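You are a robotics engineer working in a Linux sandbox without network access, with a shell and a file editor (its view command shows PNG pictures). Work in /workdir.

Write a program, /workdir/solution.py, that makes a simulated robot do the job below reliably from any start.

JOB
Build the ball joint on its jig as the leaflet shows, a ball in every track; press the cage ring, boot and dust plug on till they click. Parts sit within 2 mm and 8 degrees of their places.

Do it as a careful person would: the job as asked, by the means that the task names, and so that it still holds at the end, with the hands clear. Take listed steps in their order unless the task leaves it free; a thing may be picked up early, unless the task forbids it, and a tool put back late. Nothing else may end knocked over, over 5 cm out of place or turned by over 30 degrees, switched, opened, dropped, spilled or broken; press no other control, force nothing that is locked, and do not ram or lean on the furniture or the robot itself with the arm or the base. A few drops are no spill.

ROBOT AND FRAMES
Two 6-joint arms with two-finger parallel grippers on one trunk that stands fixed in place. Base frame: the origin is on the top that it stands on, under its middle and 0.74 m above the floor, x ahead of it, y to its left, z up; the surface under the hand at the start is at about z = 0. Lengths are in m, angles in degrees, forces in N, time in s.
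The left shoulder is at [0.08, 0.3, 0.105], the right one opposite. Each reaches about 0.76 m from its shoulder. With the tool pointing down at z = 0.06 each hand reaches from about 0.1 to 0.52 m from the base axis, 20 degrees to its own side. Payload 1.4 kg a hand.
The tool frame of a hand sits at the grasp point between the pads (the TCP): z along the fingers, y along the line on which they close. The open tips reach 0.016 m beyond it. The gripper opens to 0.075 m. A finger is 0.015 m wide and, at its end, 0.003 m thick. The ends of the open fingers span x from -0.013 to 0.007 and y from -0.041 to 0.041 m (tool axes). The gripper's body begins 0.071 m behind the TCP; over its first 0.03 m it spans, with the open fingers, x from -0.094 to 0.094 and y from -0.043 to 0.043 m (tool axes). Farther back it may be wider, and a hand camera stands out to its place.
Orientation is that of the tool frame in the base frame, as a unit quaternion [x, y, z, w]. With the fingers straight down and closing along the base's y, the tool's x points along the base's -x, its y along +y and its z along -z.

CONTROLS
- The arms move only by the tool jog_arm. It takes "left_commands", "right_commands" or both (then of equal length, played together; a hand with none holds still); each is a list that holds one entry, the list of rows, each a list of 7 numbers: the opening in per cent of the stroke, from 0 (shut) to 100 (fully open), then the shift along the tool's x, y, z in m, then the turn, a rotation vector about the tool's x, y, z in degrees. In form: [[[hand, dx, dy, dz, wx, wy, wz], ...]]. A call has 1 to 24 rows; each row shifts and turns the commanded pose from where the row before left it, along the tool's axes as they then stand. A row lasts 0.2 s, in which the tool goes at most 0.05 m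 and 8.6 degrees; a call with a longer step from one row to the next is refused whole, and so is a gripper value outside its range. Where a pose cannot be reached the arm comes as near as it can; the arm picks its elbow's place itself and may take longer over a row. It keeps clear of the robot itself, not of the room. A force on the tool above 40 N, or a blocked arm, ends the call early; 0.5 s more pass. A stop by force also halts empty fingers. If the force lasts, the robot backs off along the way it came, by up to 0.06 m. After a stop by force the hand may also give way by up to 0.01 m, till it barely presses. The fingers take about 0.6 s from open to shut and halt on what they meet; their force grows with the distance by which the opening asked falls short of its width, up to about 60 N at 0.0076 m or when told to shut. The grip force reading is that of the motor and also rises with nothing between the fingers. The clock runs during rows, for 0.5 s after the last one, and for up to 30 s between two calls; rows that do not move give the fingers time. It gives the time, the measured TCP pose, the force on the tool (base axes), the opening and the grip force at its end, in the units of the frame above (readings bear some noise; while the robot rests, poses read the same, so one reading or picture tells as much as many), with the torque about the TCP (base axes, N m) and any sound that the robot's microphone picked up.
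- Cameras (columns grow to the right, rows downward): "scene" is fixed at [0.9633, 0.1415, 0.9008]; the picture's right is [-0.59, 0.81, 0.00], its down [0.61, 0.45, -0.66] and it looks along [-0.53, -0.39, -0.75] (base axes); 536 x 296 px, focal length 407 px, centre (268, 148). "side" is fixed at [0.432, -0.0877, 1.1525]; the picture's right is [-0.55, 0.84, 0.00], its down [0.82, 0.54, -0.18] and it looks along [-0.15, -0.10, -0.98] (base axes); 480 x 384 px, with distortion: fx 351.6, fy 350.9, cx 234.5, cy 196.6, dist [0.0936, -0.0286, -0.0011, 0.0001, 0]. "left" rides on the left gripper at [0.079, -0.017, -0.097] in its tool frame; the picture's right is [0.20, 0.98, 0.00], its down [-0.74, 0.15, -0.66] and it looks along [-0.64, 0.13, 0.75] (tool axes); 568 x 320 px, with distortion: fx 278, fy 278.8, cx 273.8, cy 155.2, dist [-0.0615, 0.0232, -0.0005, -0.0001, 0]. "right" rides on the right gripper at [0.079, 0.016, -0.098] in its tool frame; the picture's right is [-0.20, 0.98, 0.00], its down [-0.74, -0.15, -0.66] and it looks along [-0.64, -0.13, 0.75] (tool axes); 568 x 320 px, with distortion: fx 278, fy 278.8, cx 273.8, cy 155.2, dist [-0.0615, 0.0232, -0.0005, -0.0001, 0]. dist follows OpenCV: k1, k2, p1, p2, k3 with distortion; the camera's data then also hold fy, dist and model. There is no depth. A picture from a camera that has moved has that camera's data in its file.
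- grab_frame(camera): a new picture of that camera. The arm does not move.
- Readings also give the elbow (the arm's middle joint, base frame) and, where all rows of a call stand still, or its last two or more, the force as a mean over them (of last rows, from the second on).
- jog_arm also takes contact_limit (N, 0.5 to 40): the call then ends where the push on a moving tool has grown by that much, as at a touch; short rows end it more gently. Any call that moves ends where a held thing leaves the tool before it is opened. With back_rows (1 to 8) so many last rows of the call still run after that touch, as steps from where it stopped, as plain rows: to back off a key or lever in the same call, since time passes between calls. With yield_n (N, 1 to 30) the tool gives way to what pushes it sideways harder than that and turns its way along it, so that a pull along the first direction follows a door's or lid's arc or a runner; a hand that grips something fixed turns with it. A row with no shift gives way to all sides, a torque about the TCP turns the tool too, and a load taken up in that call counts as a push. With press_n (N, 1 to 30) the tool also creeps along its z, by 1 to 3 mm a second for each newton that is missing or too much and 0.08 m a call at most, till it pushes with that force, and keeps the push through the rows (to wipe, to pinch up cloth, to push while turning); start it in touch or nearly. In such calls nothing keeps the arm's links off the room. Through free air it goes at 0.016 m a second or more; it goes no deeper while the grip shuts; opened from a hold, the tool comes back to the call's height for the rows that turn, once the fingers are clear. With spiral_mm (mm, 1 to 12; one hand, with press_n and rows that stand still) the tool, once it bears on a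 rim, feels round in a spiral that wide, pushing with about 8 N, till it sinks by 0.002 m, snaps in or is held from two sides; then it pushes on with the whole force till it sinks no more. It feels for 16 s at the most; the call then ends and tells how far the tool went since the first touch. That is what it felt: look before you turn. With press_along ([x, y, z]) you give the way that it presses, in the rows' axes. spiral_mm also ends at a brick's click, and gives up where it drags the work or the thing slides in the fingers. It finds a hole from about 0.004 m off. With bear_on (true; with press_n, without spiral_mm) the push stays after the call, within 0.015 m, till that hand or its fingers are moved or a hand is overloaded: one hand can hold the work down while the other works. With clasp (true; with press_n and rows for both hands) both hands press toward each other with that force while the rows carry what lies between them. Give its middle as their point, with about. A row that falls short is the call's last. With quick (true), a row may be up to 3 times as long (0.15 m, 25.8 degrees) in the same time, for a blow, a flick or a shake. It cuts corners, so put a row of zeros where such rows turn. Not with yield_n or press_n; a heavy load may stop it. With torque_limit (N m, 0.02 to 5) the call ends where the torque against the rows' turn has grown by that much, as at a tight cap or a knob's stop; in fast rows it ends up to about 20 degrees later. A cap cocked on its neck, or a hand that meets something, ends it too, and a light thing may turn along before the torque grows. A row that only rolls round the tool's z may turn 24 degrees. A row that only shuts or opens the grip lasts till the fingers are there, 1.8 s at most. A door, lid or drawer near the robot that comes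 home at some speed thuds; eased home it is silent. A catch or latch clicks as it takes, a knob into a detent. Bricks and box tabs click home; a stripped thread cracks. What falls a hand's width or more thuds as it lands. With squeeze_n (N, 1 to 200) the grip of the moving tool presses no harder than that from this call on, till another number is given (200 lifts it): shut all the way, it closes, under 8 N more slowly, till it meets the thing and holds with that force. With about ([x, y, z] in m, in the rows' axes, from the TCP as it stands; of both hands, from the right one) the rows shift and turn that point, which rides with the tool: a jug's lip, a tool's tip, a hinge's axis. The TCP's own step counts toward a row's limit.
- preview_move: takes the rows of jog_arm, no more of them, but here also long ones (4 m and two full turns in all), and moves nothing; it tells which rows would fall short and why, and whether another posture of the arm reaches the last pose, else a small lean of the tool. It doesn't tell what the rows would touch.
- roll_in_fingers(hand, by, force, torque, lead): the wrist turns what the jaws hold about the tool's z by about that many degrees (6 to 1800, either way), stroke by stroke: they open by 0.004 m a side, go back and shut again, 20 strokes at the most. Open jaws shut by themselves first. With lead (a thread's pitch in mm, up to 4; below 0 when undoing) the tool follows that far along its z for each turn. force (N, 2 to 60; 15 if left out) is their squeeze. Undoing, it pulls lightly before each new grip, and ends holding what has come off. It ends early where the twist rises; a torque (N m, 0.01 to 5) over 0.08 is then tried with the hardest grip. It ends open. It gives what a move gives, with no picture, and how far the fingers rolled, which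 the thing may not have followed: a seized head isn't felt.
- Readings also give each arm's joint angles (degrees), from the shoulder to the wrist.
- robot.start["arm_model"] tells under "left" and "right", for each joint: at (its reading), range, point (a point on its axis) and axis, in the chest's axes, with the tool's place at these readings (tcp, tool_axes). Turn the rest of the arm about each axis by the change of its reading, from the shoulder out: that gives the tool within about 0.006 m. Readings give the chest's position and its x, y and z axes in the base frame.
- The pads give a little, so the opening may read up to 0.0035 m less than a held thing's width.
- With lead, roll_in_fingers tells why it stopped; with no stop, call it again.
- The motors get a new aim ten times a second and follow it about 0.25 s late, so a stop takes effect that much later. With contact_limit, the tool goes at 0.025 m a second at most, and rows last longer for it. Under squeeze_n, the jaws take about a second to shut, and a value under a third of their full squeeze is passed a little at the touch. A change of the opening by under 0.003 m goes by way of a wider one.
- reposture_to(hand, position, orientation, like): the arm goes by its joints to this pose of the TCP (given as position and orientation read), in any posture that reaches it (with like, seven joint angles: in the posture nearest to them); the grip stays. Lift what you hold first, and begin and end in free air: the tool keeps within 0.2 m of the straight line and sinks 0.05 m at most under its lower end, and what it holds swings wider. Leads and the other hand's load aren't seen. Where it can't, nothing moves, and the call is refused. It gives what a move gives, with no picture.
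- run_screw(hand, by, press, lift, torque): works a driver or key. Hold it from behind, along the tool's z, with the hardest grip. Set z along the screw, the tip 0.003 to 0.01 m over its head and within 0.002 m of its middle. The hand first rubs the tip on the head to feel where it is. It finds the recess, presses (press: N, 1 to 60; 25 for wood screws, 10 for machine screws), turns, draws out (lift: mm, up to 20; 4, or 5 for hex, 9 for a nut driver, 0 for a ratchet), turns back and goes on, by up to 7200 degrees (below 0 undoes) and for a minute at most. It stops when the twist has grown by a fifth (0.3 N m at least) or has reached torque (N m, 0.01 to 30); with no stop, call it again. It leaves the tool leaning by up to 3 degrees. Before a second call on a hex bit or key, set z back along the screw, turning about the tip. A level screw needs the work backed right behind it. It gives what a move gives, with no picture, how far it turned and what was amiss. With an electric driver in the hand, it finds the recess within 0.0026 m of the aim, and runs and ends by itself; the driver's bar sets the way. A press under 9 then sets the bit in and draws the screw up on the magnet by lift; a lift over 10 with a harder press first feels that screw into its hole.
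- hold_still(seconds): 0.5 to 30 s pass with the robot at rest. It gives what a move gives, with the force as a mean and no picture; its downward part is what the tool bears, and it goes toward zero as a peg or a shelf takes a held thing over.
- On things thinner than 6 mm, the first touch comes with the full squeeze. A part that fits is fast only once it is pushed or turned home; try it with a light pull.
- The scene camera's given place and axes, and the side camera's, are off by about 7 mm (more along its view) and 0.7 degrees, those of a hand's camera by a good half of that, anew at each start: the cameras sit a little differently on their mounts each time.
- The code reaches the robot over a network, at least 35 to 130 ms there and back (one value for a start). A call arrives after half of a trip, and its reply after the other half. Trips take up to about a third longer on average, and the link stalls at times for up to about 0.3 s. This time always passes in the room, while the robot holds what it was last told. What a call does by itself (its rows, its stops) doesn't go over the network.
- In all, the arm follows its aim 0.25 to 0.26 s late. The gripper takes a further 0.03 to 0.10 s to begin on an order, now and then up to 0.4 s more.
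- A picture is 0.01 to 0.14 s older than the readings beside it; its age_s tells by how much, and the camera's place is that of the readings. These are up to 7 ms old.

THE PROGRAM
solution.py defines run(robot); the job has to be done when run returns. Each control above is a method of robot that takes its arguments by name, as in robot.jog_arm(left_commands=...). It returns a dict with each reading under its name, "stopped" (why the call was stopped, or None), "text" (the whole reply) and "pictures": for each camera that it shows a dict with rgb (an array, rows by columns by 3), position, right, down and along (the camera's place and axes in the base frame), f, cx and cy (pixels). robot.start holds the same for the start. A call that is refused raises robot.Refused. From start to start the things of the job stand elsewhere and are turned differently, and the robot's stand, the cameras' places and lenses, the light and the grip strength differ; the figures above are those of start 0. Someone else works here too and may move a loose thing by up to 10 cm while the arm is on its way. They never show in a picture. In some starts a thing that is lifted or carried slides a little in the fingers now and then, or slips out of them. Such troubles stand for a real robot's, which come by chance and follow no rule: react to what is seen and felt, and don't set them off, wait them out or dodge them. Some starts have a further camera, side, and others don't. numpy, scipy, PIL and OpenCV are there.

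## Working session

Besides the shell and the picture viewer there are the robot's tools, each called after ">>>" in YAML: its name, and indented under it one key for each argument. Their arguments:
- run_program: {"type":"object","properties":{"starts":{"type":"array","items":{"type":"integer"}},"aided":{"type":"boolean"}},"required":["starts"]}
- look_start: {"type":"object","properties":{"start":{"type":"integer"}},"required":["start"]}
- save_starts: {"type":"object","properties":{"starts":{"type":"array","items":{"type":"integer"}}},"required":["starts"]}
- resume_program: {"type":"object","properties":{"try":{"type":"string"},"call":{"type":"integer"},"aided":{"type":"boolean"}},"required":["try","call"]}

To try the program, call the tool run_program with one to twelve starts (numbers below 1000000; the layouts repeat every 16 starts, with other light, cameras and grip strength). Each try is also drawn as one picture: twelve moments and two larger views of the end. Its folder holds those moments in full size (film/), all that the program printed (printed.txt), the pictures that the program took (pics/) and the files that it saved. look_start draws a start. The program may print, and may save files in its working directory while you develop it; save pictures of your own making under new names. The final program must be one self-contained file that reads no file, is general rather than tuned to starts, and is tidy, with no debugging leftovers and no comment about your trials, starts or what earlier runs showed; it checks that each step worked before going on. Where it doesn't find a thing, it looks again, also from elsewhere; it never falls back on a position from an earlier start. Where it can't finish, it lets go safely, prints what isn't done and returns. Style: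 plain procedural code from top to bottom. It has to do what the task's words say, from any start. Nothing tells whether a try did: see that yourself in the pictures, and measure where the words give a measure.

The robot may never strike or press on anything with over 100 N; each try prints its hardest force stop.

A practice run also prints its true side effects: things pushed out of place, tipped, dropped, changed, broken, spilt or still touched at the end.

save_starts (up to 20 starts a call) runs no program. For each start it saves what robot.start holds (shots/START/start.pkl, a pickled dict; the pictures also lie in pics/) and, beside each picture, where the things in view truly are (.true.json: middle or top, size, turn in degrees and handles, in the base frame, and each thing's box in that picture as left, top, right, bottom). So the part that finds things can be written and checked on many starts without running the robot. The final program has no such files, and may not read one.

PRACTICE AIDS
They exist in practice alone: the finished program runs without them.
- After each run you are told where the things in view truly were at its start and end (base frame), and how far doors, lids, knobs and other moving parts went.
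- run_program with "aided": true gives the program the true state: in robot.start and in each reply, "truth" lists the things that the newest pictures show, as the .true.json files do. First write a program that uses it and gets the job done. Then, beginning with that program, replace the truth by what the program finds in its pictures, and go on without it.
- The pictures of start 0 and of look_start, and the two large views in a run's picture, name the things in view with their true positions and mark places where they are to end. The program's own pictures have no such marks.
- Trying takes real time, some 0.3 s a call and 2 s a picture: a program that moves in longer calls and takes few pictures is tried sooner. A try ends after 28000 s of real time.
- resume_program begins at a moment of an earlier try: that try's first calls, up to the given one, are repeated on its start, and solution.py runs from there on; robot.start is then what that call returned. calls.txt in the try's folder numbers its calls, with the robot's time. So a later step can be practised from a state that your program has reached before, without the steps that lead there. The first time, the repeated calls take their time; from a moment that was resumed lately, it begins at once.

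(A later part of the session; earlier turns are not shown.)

```bash
cd /workdir && cat src/p01*.py src/p02*.py src/p03*.py src/p04*.py
```

```text
"""Build the ball joint on its jig: outer race, ball cage, inner race, six balls, cage ring, boot, dust plug.

The hand cameras find each part by fitting its known edges to a picture. The jig serves as the
target against which the arms' readings are corrected. Lengths are in m, angles in radians unless
a name says otherwise, and poses are 4 x 4 matrices.
"""
import re
from contextlib import suppress
from itertools import islice

import cv2
import numpy as np
from scipy import ndimage
from scipy.spatial.transform import Rotation

MM = 0.001
DEG = np.pi / 180
SIXTH = np.pi / 3
SIDE = {"left": 1.0, "right": -1.0}
OTHER = {"left": "right", "right": "left"}


class Trouble(Exception):
    """The job cannot go on; the message says why."""


class Mishap(Trouble):
    """A step did not work out, but may if it is tried again."""


class OutOfReach(Mishap):
    """The robot would not go all the way, to keep clear of itself."""


# ---------------------------------------------------------------- poses

def turn(axis, angle):
    """Pose, or stack of poses, turned about the x, y or z axis."""
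    angle = np.asarray(angle, float)
    i, j = {"x": (1, 2), "y": (2, 0), "z": (0, 1)}[axis]
    pose = np.tile(np.eye(4), angle.shape + (1, 1))
    pose[..., i, i] = pose[..., j, j] = np.cos(angle)
    pose[..., j, i] = np.sin(angle)
    pose[..., i, j] = -np.sin(angle)
    return pose


def shift(x=0.0, y=0.0, z=0.0):
    pose = np.eye(4)
    pose[:3, 3] = x, y, z
    return pose


def step_to_pose(step):
    """Pose from a shift and a rotation vector."""
    pose = shift(*step[:3])
    pose[:3, :3] = Rotation.from_rotvec(step[3:]).as_matrix()
    return pose


def pose_to_step(pose):
    return np.r_[pose[:3, 3], Rotation.from_matrix(pose[:3, :3]).as_rotvec()]


def inverse(pose):
    return np.linalg.inv(pose)


def apply(pose, points):
    return np.asarray(points) @ pose[:3, :3].T + pose[:3, 3]


def unit(vectors):
    return vectors / np.linalg.norm(vectors, axis=-1, keepdims=True)


def wrap(angle, period=2 * np.pi):
    return (angle + period / 2) % period - period / 2


def yaw_of(pose):
    return np.arctan2(pose[1, 0], pose[0, 0])


def tilt_of(pose):
    return np.arccos(np.clip(pose[2, 2], -1, 1))


def upright(pose, z=None):
    """The same place and heading without any tilt."""
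    return shift(pose[0, 3], pose[1, 3], pose[2, 3] if z is None else z) @ turn("z", yaw_of(pose))


def pointing(heading, pitch=0.0):
    """Tool orientation: fingers down, camera facing the heading, the tips lifted forward by the pitch."""
    return turn("z", heading) @ turn("y", np.pi - pitch)


def spread(shift_mm, turn_deg):
    """Covariance of a pose from its standard deviations along and about the three axes."""
    return np.diag(np.r_[np.broadcast_to(shift_mm, 3) * MM, np.broadcast_to(turn_deg, 3) * DEG] ** 2)


# ---------------------------------------------------------------- the arms' geometry

UPPER_ARM, FOREARM, WRIST, TOOL = 0.264, (0.245, 0.06), 0.074, (0.044, 0.1662)
JOINT_RANGE = np.array([[-148, 173], [-88, 118], [2, 175], [-88, 88], [2, 178], [-118, 118]]) * DEG
STROKE = 0.075
TIP = 0.016


def shoulder(hand):
    return np.array([0.06, 0.3 * SIDE[hand], 0.105])


def link_poses(hand, joints):
    """Poses of upper arm, forearm, wrist and tool for one set of joint angles or a stack of them."""
    side, q = SIDE[hand], np.moveaxis(np.asarray(joints), -1, 0)
    upper = shift(*shoulder(hand)) @ turn("z", -side * q[0]) @ shift(0.02) @ turn("y", q[1])
    fore = upper @ shift(z=UPPER_ARM) @ turn("y", q[2] - np.pi / 2)
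    wrist = fore @ shift(FOREARM[0], 0, FOREARM[1]) @ turn("y", q[3] - np.pi / 2) @ shift(z=-WRIST)
    tool = wrist @ turn("x", side * (q[4] - np.pi / 2)) @ turn("z", side * q[5]) @ turn("y", np.pi)
    return upper, fore, wrist, tool @ shift(TOOL[0], 0, TOOL[1])


def tool_pose(hand, joints):
    return link_poses(hand, joints)[3]


def joints_for(hand, pose):
    """Joint angles for a tool pose or a stack of them; NaN where it is too far away."""
    side = SIDE[hand]
    wrist = (pose @ shift(-TOOL[0], 0, -TOOL[1]))[..., :3, 3] - shoulder(hand)
    heading = np.arctan2(wrist[..., 1], wrist[..., 0])
    local = turn("z", -heading) @ pose @ turn("y", np.pi)
    lean = np.arctan2(local[..., 0, 2], local[..., 2, 2])
    out = np.hypot(wrist[..., 0], wrist[..., 1]) - 0.02 + WRIST * np.sin(lean)
    up = wrist[..., 2] + WRIST * np.cos(lean)
    fore = np.hypot(*FOREARM)
    cos = (out ** 2 + up ** 2 - UPPER_ARM ** 2 - fore ** 2) / (2 * UPPER_ARM * fore)
    bend = np.arccos(np.where(abs(cos) <= 1, cos, np.nan))
    lift = np.arctan2(out, up) - np.arctan2(fore * np.sin(bend), UPPER_ARM + fore * cos)
    elbow = bend + np.arctan2(FOREARM[1], FOREARM[0])
    sway = np.pi / 2 - side * np.arcsin(np.clip(local[..., 1, 2], -1, 1))
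    roll = side * np.arctan2(local[..., 1, 0], local[..., 1, 1])
    return np.stack([-side * heading, lift, elbow, np.pi + lean - lift - elbow, sway, roll], -1)


def joint_room(joints):
    """Angle left to the nearest joint end, a nearly straight elbow counting as one; below 0 if out of reach."""
    room = np.minimum(joints - JOINT_RANGE[:, 0], JOINT_RANGE[:, 1] - joints).min(-1)
    return np.nan_to_num(np.minimum(room, (joints[..., 2] - 18 * DEG) / 3), nan=-1.0)


def beads(start, end, count):
    """Spheres (x, y, z, radius in mm) in a row."""
    return np.linspace(start, end, count) * MM


def link_spheres(hand, opening):
    """Spheres that enclose upper arm, forearm, wrist and tool, each in its own frame."""
    tool = [beads((-44, 0, -170, 38), (-44, 0, -110, 38), 3), beads((20, 0, -135, 14), (60, 0, -112, 14), 3),
            beads((86, -17 * SIDE[hand], -106, 20), (86, -17 * SIDE[hand], -106, 20), 1)]
    for side in (-1, 1):
        y = side * opening / MM / 2
        tool += [beads((-78, side * 28, -86, 20), (-10, side * 28, -86, 20), 3),
                 beads((3, y + side * 1.3, 13, 3), (2, y + side * 3.7, -10, 4), 4),
                 beads((-4.5, y + side * 1.3, 13, 3), (-22, y + side * 3.7, -10, 4), 4),
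                 beads((-1, y + side * 7, -24, 8), (-6, y + side * 13, -54, 14), 3),
                 beads((-30, y + side * 7, -24, 8), (-78, y + side * 10, -70, 16), 4)]
    return [beads((0, 0, 60, 40), (0, 0, 264, 42), 6),
            np.vstack([beads((10, 0, 25, 42), (50, 0, 60, 42), 2), beads((95, 0, 60, 36), (245, 0, 60, 40), 5)]),
            beads((45, 0, 45, 34), (65, 0, 0, 38), 2), np.vstack(tool)]


def arm_spheres(hand, joints, opening, load=None):
    """Middles (postures, spheres, 3) and radii of the spheres of an arm and its load, and each one's link."""
    local = link_spheres(hand, opening)
    if load is not None:
        local[3] = np.vstack([local[3], load])
    poses = link_poses(hand, np.atleast_2d(joints))
    middles = [(pose[:, :3, :3] @ part[:, :3].T + pose[:, :3, 3:]).transpose(0, 2, 1) for pose, part in zip(poses, local)]
    return np.concatenate(middles, 1), np.vstack(local)[:, 3], np.repeat(range(4), [len(part) for part in local])


# ---------------------------------------------------------------- the shapes of jig and parts (mm)
#
# Each shape stands on z = 0. Lobes, bolt holes, cage fingers and hexagon corners lie on its x axis,
# ball tracks 30 degrees from it; the jig's label is on its -x side. A shape has
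#   edges   rows of a point and the edge's direction there
#   walls   cones (r0, z0, r1, z1) whose outline depends on the view
#   solid   tells which points lie inside it
#   hull    upright cylinders (x, y, radius, top) that enclose it
#   period  the turn after which it looks the same, 0 if it is round

def circle(radius, z, x=0.0, y=0.0, start=0.0, end=2 * np.pi):
    count = max(4, int(radius * (end - start) / 2.5), int((end - start) * 1.3))
    a = start + (np.arange(count) + 0.5) * (end - start) / count
    return np.c_[x + radius * np.cos(a), y + radius * np.sin(a), np.full(count, z), -np.sin(a), np.cos(a), 0 * a]


def line(start, end):
    start, span = np.array(start, float), np.subtract(end, start)
    count = max(2, int(np.linalg.norm(span) / 2.5))
    along = (np.arange(count)[:, None] + 0.5) / count
    return np.c_[start + along * span, np.tile(span / np.linalg.norm(span), (count, 1))]


def rectangle(x0, x1, y, z):
    corners = [(x0, -y, z), (x1, -y, z), (x1, y, z), (x0, y, z)]
    return np.vstack([line(corners[i - 1], corners[i]) for i in range(4)])


def sixfold(*edges):
    edges = np.vstack(edges)
    return np.vstack([np.c_[apply(t, edges[:, :3]), apply(t, edges[:, 3:])] for t in turn("z", np.arange(6) * SIXTH)])


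def hexagon(corner, z):
    return sixfold(line((corner, 0, z), (corner / 2, corner * np.sin(SIXTH), z)))


def tracked_wall(radius, pitch, track, top, outward):
    """Edges of a cylinder wall into which six ball tracks are cut."""
    land = SIXTH / 2 - np.arccos((radius ** 2 + pitch ** 2 - track ** 2) / (2 * radius * pitch))
    mouth = np.arccos((radius ** 2 - pitch ** 2 - track ** 2) / (2 * track * pitch))
    start, end = (-mouth, mouth) if outward else (mouth, 2 * np.pi - mouth)
    x, y = radius * np.cos(land), radius * np.sin(land)
    edges = [line((x, side * y, 0), (x, side * y, top)) for side in (-1, 1)]
    for z in (0, top):
        edges += [circle(radius, z, 0, 0, -land, land),
                  circle(track, z, pitch * np.cos(SIXTH / 2), pitch / 2, SIXTH / 2 + start, SIXTH / 2 + end)]
    return sixfold(*edges)


def folded(x, y):
    """Radius of points, and their x and y once turned and mirrored into the first 30 degrees."""
    radius, angle = np.hypot(x, y), abs(wrap(np.arctan2(y, x), SIXTH))
    return radius, radius * np.cos(angle), radius * np.sin(angle)


def off_track(u, v, pitch):
    return np.hypot(u - pitch * np.cos(SIXTH / 2), v - pitch / 2)


def revolved(profile, bore=-1.0):
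    """Solid of revolution from its outside (radius, height), bottom to top."""
    radii, heights = np.array(profile, float).T

    def solid(x, y, z):
        radius = np.hypot(x, y)
        return (radius > bore + 0.3) & (radius < np.interp(z, heights, radii, left=0, right=0) - 0.3)
    return solid


def jig_solid(x, y, z):
    radius, u, v = folded(x, y)
    post = (u + v * np.tan(SIXTH / 2) < np.interp(z, [42.5, 48.5], [8.9, 5.2])) & (z < 48.2)
    discs = radius < np.interp(z, [18.9, 19.0, 22.7, 24.5], [40.5, 27.9, 27.9, 26.2], right=0)
    return post | discs | (abs(x) < 54.9) & (abs(y) < 61) & (z < 9.2)


def outer_solid(x, y, z):
    radius, u, v = folded(x, y)
    return (z > 0) & (z < 25.5) & (radius > 28.95) & (radius < 39.2) & (off_track(u, v, 27.25) > 8.0)


def inner_solid(x, y, z):
    radius, u, v = folded(x, y)
    return (z > 0) & ((radius < 14.85) & (z < 31.9) | (z < 18.9) & (radius < 22.35) & (off_track(u, v, 29.0) > 9.2))


def cage_solid(x, y, z):
    radius, _, v = folded(x, y)
    width = np.interp(radius, [23.7, 27.85], [3.7, 5.8]) * np.interp(z, [14.3, 18.3], [1, 0.2], right=0)
    return (z > 0) & (radius > 23.9) & (radius < 27.65) & ((z < 2.5) | (v < width))


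def cage_finger():
    edges = [circle(27.85, 2.7, 0, 0, 0.215, SIXTH - 0.215), circle(23.7, 2.7, 0, 0, 0.164, SIXTH - 0.164)]
    for side in (-1, 1):
        for x, y, tip in ((27.2, 5.95, 27.75), (23.4, 3.85, 24.6)):
            edges += [line((x, side * y, 2.7), (x, side * y, 14.3)), line((x, side * y, 14.3), (tip, side, 18.5))]
    return np.vstack(edges)


def shape(edges, walls, solid, hull, period=0.0):
    hull = np.array(hull, float) * MM
    return {"edges": np.vstack(edges), "walls": walls, "solid": solid, "hull": hull, "period": period,
            "radius": (np.hypot(hull[:, 0], hull[:, 1]) + hull[:, 2]).max(), "height": hull[:, 3].max()}


SCREWS = [(x, y) for x in (-44.9, 44.9) for y in (-50.9, 50.9)]
BOOT_RIMS = [(42.65, 0), (41.4, 8), (32.3, 16.9), (32.3, 23.65), (28.3, 34.7), (23.85, 44.6), (15.55, 67.9)]
BOOT_FOLDS = [(31, 8.1), (31, 16.8), (24.5, 29), (20, 39), (15.4, 49)]
SHAPES = {
    "jig": shape([rectangle(-55.15, 55.15, 61.3, 9.4), rectangle(-55.15, 55.15, 61.3, 0), circle(40.8, 19.2), circle(40.8, 9.9),
                  circle(28.2, 19.2), hexagon(5.55, 48.5), hexagon(9.2, 24.7),
                  sixfold(line((9.2, 0, 24.7), (9.2, 0, 42.5)), line((9.2, 0, 42.5), (5.55, 0, 48.5)))]
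                 + [circle(4.35, 11.7, x, y) for x, y in SCREWS], [], jig_solid,
                 [(0, 0, 60, 10), (0, 0, 41, 25), (0, 0, 9.2, 48.5)] + [(x, y, 9, 12.5) for x, y in SCREWS], np.pi),
    "outer race": shape([circle(39.75, 25.2), circle(39.75, 0.6), tracked_wall(28.75, 27.25, 7.8, 26.1, True),
                         sixfold(circle(2.1, 26.1, 34.0))], [(39.75, 0, 39.75, 26)], outer_solid, [(0, 0, 40, 26)], SIXTH),
    "ball cage": shape([circle(27.85, 0), circle(23.7, 0), sixfold(cage_finger())], [], cage_solid, [(0, 0, 28, 18.5)], SIXTH),
    "inner race": shape([circle(15.2, 32.1), circle(15.1, 19.1), hexagon(9.5, 33.1), tracked_wall(22.6, 29.0, 9.0, 19.4, False)],
                        [(15.1, 19.6, 15.1, 32)], inner_solid, [(0, 0, 22.5, 19.6), (0, 0, 15.2, 34)], SIXTH),
    "ball": shape([np.zeros((0, 6))], [], lambda x, y, z: x ** 2 + y ** 2 + (z - 7.5) ** 2 < 7.3 ** 2, [(0, 0, 7.5, 15)]),
    "cage ring": shape([circle(27.85, 0), circle(27.9, 10.1), circle(23.75, 10), circle(23.85, 0)], [(27.8, 1, 27.8, 10)],
                       revolved([(27.85, 0.1), (27.85, 9.8)], 23.85), [(0, 0, 28, 12)]),
    "boot": shape([circle(*rim) for rim in BOOT_RIMS] + [circle(11.25, 68.1)], [(15.8, 50, 15.8, 66)],
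                  revolved(sorted(BOOT_RIMS + BOOT_FOLDS, key=lambda corner: corner[1])),
                  [(0, 0, 44, 8), (0, 0, 32.5, 25), (0, 0, 28.2, 36), (0, 0, 23.7, 46), (0, 0, 15.6, 69.5)]),
    "dust plug": shape([circle(14.4, 9.8), circle(14.8, 13.2), circle(7.7, 14.3), circle(7.75, 28.4)], [(7.65, 14, 7.65, 28)],
                       revolved([(10, 0), (10, 9.8), (14.4, 9.9), (14.8, 12.9), (7.7, 13), (7.7, 28.2)]),
                       [(0, 0, 15, 13), (0, 0, 7.5, 29)]),
}


def outline(kind, eye):
    """Edges (m) of a shape as they appear from an eye given in the shape's frame."""
    eye = eye / MM
    edges = [SHAPES[kind]["edges"]]
    facing = np.arctan2(eye[1], eye[0])
    for r0, z0, r1, z1 in SHAPES[kind]["walls"]:
        ratio = (r0 + (r1 - r0) * (eye[2] - z0) / (z1 - z0)) / np.hypot(eye[0], eye[1])
        for a in facing + np.array([-1, 1]) * np.arccos(np.clip(ratio, -1, 1)):
            edges.append(line((r0 * np.cos(a), r0 * np.sin(a), z0), (r1 * np.cos(a), r1 * np.sin(a), z1)))
    if kind == "ball":
        rim = circle(15, 0) * [0.5, 0.5, 1, 1, 1, 1]
        toward = turn("z", facing) @ turn("y", np.arctan2(np.hypot(eye[0], eye[1]), eye[2] - 7.5))
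        edges.append(np.c_[apply(toward, rim[:, :3]) + [0, 0, 7.5], apply(toward, rim[:, 3:])])
    return np.vstack(edges) * [MM, MM, MM, 1, 1, 1]


def finger_edges(hand, opening):
    """Outline (m) of the two open fingers as the hand's camera sees it, in the tool frame."""
    edges = []
    for side in (-1, 1):
        def at(x, out, z):
            return x, side * (opening / MM / 2 + out), z
        edges += [line(at(5.93, 2.62, 15.82), at(5.93, 7.43, -10.83)), line(at(5.93, 7.43, -10.83), at(5.93, 19.64, -40)),
                  line(at(5.93, 0, 15.82), at(5.93, 2.62, 15.82)), line(at(5.93, 0, 15.82), at(-7.28, 0, 15.82)),
                  line(at(-7.28, -0.08, 15.82), at(-49, 2.03, -33))]
    return np.vstack(edges) * [MM, MM, MM, 1, 1, 1]


# ---------------------------------------------------------------- fitting shapes to pictures
#
# A view holds a picture, its lens and the camera's pose; a hand camera's view also holds the tool's
# pose and opening. A thing is a dict with a kind and a pose in the base frame.

def make_view(picture, camera=None):
    if camera is None:
        camera = shift(*picture["position"])
        camera[:3, :3] = Rotation.from_matrix(np.array([picture["right"], picture["down"], picture["along"]]).T).as_matrix()
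    rgb = np.ascontiguousarray(picture["rgb"][..., :3])
    tones = np.sqrt(cv2.GaussianBlur(rgb.astype(np.float32), (0, 0), 0.6) + 8) * 16
    gx, gy = cv2.Sobel(tones, -1, 1, 0) / 8, cv2.Sobel(tones, -1, 0, 1) / 8
    energy = (gx * gx + gy * gy).sum(2)
    grain = np.dstack([(gx * gx - gy * gy).sum(2), 2 * (gx * gy).sum(2)]) / (energy + 16)[..., None]
    lens = np.array([[picture["f"], 0, picture["cx"]], [0, picture.get("fy", picture["f"]), picture["cy"]], [0, 0, 1]], float)
    return {"rgb": rgb, "tones": tones, "energy": energy, "grain": grain, "camera": camera, "lens": lens,
            "distortion": np.array(picture.get("dist", np.zeros(5)), float), "fingers": np.zeros(rgb.shape[:2], bool)}


def project(view, points):
    """Pixels of points in the base frame; far outside the picture for those behind or beside the camera."""
    local = (np.asarray(points) - view["camera"][:3, 3]) @ view["camera"][:3, :3]
    depth = np.maximum(local[..., 2], 1e-3)
    x, y = np.clip(local[..., 0] / depth, -3, 3), np.clip(local[..., 1] / depth, -3, 3)
    k1, k2, p1, p2, k3 = view["distortion"]
    r2 = np.minimum(x * x + y * y, 1.8)
    gain = 1 + r2 * (k1 + r2 * (k2 + r2 * k3))
    u = x * gain + 2 * p1 * x * y + p2 * (r2 + 2 * x * x)
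    v = y * gain + p1 * (r2 + 2 * y * y) + 2 * p2 * x * y
    return np.stack([u, v], -1) * view["lens"][[0, 1], [0, 1]] + view["lens"][:2, 2]


def rays(view, pixels):
    flat = cv2.undistortPoints(np.asarray(pixels, float).reshape(-1, 1, 2), view["lens"], view["distortion"])[:, 0]
    return unit(np.c_[flat, np.ones(len(flat))] @ view["camera"][:3, :3].T)


def on_level(view, pixels, z):
    """Where the pixels' rays meet the height z."""
    along, eye = rays(view, pixels), view["camera"][:3, 3]
    return eye + along * ((z - eye[2]) / np.minimum(along[:, 2], -1e-3))[:, None]


def sample(image, pixels, smooth=cv2.INTER_LINEAR):
    """Values of an image at pixels given as a table or a grid; 0 outside."""
    grid = np.asarray(pixels, np.float32)
    if grid.ndim == 2:
        return sample(image, grid[:, None], smooth)[:, 0] if len(grid) else np.zeros((0,) + image.shape[2:])
    return cv2.remap(image, grid[..., 0], grid[..., 1], smooth)


def in_picture(view, pixels, border=3):
    return ((pixels >= border) & (pixels <= np.array(view["rgb"].shape[1::-1]) - 1 - border)).all(-1)


def behind_fingers(points, eye, opening, grow=1.2):
    """Which points, given like the eye in the tool frame, the gripper hides."""
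    eye, span = eye / MM, (points - eye) / MM
    first = np.clip((14 - eye[0]) / np.minimum(span[:, 0], -1e-6), 0, 1)
    last = np.clip((16 + grow - eye[2]) / np.maximum(span[:, 2], 1e-6), first, 1)
    along = first[:, None] + (last - first)[:, None] * np.linspace(0, 1, 40)
    x, y, z = (eye[i] + along * span[:, i:i + 1] for i in range(3))
    out = abs(y) - opening / MM / 2
    finger = (out > -grow) & (out < np.interp(z, [-53, -10.8, 15.8], [25.5, 7.4, 2.6]) + grow) & (z < 15.9 + grow)
    finger &= (x < 6 + grow) & (x > -7.3 - 0.86 * (15.8 - z) - 1.5 * grow)
    return (finger | (z < -56) & (x < 14.1) & (abs(y) < 78)).any(1)


def finger_mask(view):
    height, width = view["rgb"].shape[:2]
    pixels = np.dstack(np.meshgrid(np.arange(1, width + 2, 3.0), np.arange(1, height + 2, 3.0)))
    to_tool, eye = inverse(view["tool"]), view["camera"][:3, 3]
    covered = behind_fingers(apply(to_tool, eye + rays(view, pixels)), apply(to_tool, eye), view["opening"])
    return np.kron(covered.reshape(pixels.shape[:2]), np.ones((3, 3), bool))[:height, :width]


def behind_thing(points, eye, thing):
    """Which points a thing hides from the eye."""
    form, to_thing = SHAPES[thing["kind"]], inverse(thing["pose"])
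    start = apply(to_thing, points)
    along = unit(apply(to_thing, eye) - start)
    to_middle = [0, 0, form["height"] / 2] - start
    nearest = (to_middle * along).sum(1)
    chord = form["radius"] ** 2 + form["height"] ** 2 / 4 - (to_middle ** 2).sum(1) + nearest ** 2
    half = np.sqrt(np.maximum(chord, 0))
    near = (chord > 0) & (nearest + half > 0)
    first = np.maximum(nearest - half, 1.5 * MM)[near, None]
    steps = first + ((nearest + half)[near, None] - first) * np.linspace(0, 1, 44) ** 1.4
    x, y, z = ((start[near, i:i + 1] + steps * along[near, i:i + 1]) / MM for i in range(3))
    hidden = np.zeros(len(points), bool)
    hidden[near] = form["solid"](x, y, z).any(1)
    return hidden


def in_sight(view, points, things):
    """Which points lie in the picture and are hidden neither by the gripper nor by the things."""
    eye = view["camera"][:3, 3]
    seen = in_picture(view, project(view, points))
    if "tool" in view:
        to_tool = inverse(view["tool"])
        seen[seen] = ~behind_fingers(apply(to_tool, points[seen]), apply(to_tool, eye), view["opening"])
    for thing in things:
        seen[seen] = ~behind_thing(points[seen], eye, thing)
    return seen


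def seen_edges(view, thing, others=(), fixed=()):
    """Visible edges of a thing and of those fixed to it, in the thing's frame."""
    eye, to_thing, found = view["camera"][:3, 3], inverse(thing["pose"]), []
    for member in [thing, *fixed]:
        edges = outline(member["kind"], apply(inverse(member["pose"]), eye))
        edges = edges[in_sight(view, apply(member["pose"], edges[:, :3]), [thing, *fixed, *others])]
        relative = to_thing @ member["pose"]
        found.append(np.c_[apply(relative, edges[:, :3]), edges[:, 3:] @ relative[:3, :3].T])
    return np.vstack(found)


def edge_pixels(view, pose, edges):
    """Pixels of edge points and the edges' normals there."""
    pixels = project(view, apply(pose, edges[:, :3]))
    along = project(view, apply(pose, edges[:, :3] + 1e-4 * edges[:, 3:])) - pixels
    return pixels, along[:, ::-1] * [-1, 1] / (np.linalg.norm(along, axis=1, keepdims=True) + 1e-12)


def doubled(normals):
    return np.c_[normals[:, 0] ** 2 - normals[:, 1] ** 2, 2 * normals[:, 0] * normals[:, 1]].astype(np.float32)


def agreement(view, pose, edges):
    """How well the picture's edges follow the given ones: 1 at best, about 0 by chance."""
    pixels, normals = edge_pixels(view, pose, edges)
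    return float((sample(view["grain"], pixels) * doubled(normals)).sum() / (len(edges) + 4))


def agreement_map(view, pose, edges, reach, grain=None):
    """The agreement for every shift in the picture by up to reach pixels."""
    pixels, normals = edge_pixels(view, pose, edges)
    low = np.floor(pixels.min(0)).astype(int) - 3
    size = np.ceil(pixels.max(0)).astype(int) + 4 - low
    stencil = np.zeros((size[1], size[0], 2), np.float32)
    cells = np.round(pixels).astype(int) - low
    np.add.at(stencil, (cells[:, 1], cells[:, 0]), doubled(normals))
    window = cv2.warpAffine(view["grain"] if grain is None else grain, np.c_[np.eye(2), reach - low].astype(float),
                            tuple(int(v) for v in size + 2 * reach), flags=cv2.INTER_NEAREST)
    return cv2.matchTemplate(window, cv2.GaussianBlur(stencil, (0, 0), 0.9), cv2.TM_CCORR) / (len(edges) + 4)


def edge_offsets(view, pixels, normals, reach):
    """Distance along each normal to the nearest clear edge, and a weight for it."""
    steps = np.arange(-reach - 1, reach + 1.01, 0.5)
    across = pixels[:, None] + steps[None, :, None] * normals[:, None]
    sideways = (normals[:, ::-1] * [1, -1])[:, None]
    profile = sum(sample(view["tones"], across + k * sideways, cv2.INTER_CUBIC) for k in (-1, 0, 1)) / 3
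    profile = profile ** 2 / (2 * profile.mean((1, 2), keepdims=True) + 1)
    slope = np.linalg.norm(profile[:, 2:] - profile[:, :-2], axis=2)
    before, here, after, steps = slope[:, :-2], slope[:, 1:-1], slope[:, 2:], steps[2:-2]
    merit = np.where((here >= before) & (here > after), np.sqrt(here) * np.exp(-(steps / reach) ** 2), 0)
    best = np.arange(len(pixels)), merit.argmax(1)
    fine = 0.25 * (before[best] - after[best]) / np.minimum(before[best] - 2 * here[best] + after[best], -1e-6)
    found = (merit[best] > 0) & in_picture(view, pixels, reach + 2)
    return np.where(found, steps[best[1]] + fine, 0), found * here[best] ** 2 / (here[best] ** 2 + 36)


def pixel_slopes(view, pose, points):
    """Change of the points' pixels with a small step of the pose: (points, 2, 6)."""
    pixels = project(view, apply(pose, points))
    return np.stack([project(view, apply(pose @ step_to_pose(step), points)) - pixels for step in np.eye(6) * 1e-6], -1) * 1e6


def refine(view, pose, edges, guess, covariance, reaches=(3, 2.5, 2, 1.5, 1.5)):
    """Pull the pose onto the picture's edges. Also gives what the picture alone says: information and pull."""
    stiffness = np.linalg.inv(covariance)
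    for reach in reaches:
        pixels, normals = edge_pixels(view, pose, edges)
        offsets, weights = edge_offsets(view, pixels, normals, reach)
        slopes = (pixel_slopes(view, pose, edges[:, :3]) * normals[:, :, None]).sum(1)
        weights = weights / 0.3 ** 2 * min(1.0, 60 / max(weights.sum(), 1))
        away, step = pose_to_step(inverse(guess) @ pose), np.zeros(6)
        for _ in range(5):
            robust = weights / (1 + ((offsets - slopes @ step) / (reach / 3.5)) ** 2)
            information, pull = slopes.T @ (robust[:, None] * slopes), slopes.T @ (robust * offsets)
            step = np.linalg.solve(information + stiffness, pull - stiffness @ away)
        pose = pose @ step_to_pose(step)
    return pose, information, pull - information @ step


def locate(view, thing, covariance, others=(), fixed=(), variants=None):
    """Fit a thing near its pose, which is uncertain by the covariance (in the thing's own frame).

    The search also starts from each variant, a pose relative to the thing's. Gives the best fit with its
    score, or None if too little of the thing is in sight.
    """
    guess, form = thing["pose"], SHAPES[thing["kind"]]
    middle = np.array([[0, 0, form["height"] / 2]])
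    grain = view["grain"] * ~view["fingers"][..., None] if thing.get("place") != "hand" else view["grain"]

    def edges_at(pose):
        carried = [dict(member, pose=pose @ inverse(guess) @ member["pose"]) for member in fixed]
        return seen_edges(view, dict(thing, pose=pose), others, carried)

    starts = []
    for variant in [np.eye(4)] if variants is None else variants:
        pose = guess @ variant
        edges = edges_at(pose)
        if len(edges) < 12:
            continue
        slopes = pixel_slopes(view, guess, middle)[0]
        scatter = slopes @ covariance @ slopes.T + 0.5 * np.eye(2)
        reach = int(np.clip(3 * np.sqrt(np.linalg.eigvalsh(scatter)[1]), 2, 110))
        shifts = np.dstack(np.meshgrid(*[np.arange(-reach, reach + 1.0)] * 2))
        surprise = (shifts @ np.linalg.inv(scatter) * shifts).sum(2)
        merit = agreement_map(view, pose, edges, reach, grain) - 0.006 * surprise
        moved = shifts.reshape(-1, 2)[merit.argmax()]
        target, gain = project(view, apply(guess, middle))[0] + moved, covariance @ slopes.T @ np.linalg.inv(scatter)
        step = gain @ moved
        for _ in range(3):
            step = step + gain @ (target - project(view, apply(guess @ step_to_pose(step), middle))[0])
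        starts.append((merit.max(), guess @ step_to_pose(step) @ variant, guess @ variant))
    best = None
    for _, pose, origin in sorted(starts, key=lambda start: -start[0])[:3]:
        for reaches in ((4, 3, 3), (2.5, 2, 1.5, 1.5)):
            edges = edges_at(pose)
            if len(edges) < 12:
                break
            to_origin = adjoint(inverse(origin) @ guess)
            pose, information, pull = refine(view, pose, edges, origin, to_origin @ covariance @ to_origin.T, reaches)
        else:
            fit = {"pose": pose, "information": information, "pull": pull, "edges": edges, "points": len(edges),
                   "score": agreement(view, pose, edges)}
            if best is None or fit["score"] > best["score"]:
                best = fit
    return best


def adjoint(pose):
    """Matrix that carries a small step from a pose's own frame into its parent's."""
    matrix, (x, y, z) = np.kron(np.eye(2), pose[:3, :3]), pose[:3, 3]
    matrix[:3, 3:] = np.array([[0, -z, y], [z, 0, -x], [-y, x, 0]]) @ pose[:3, :3]
    return matrix


def headings(kind, step=6 * DEG):
    """Variants that try every heading in which a shape looks different."""
    period = SHAPES[kind]["period"]
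    return list(turn("z", np.arange(-period / 2, period / 2 - 1e-6, step))) if period else None
```

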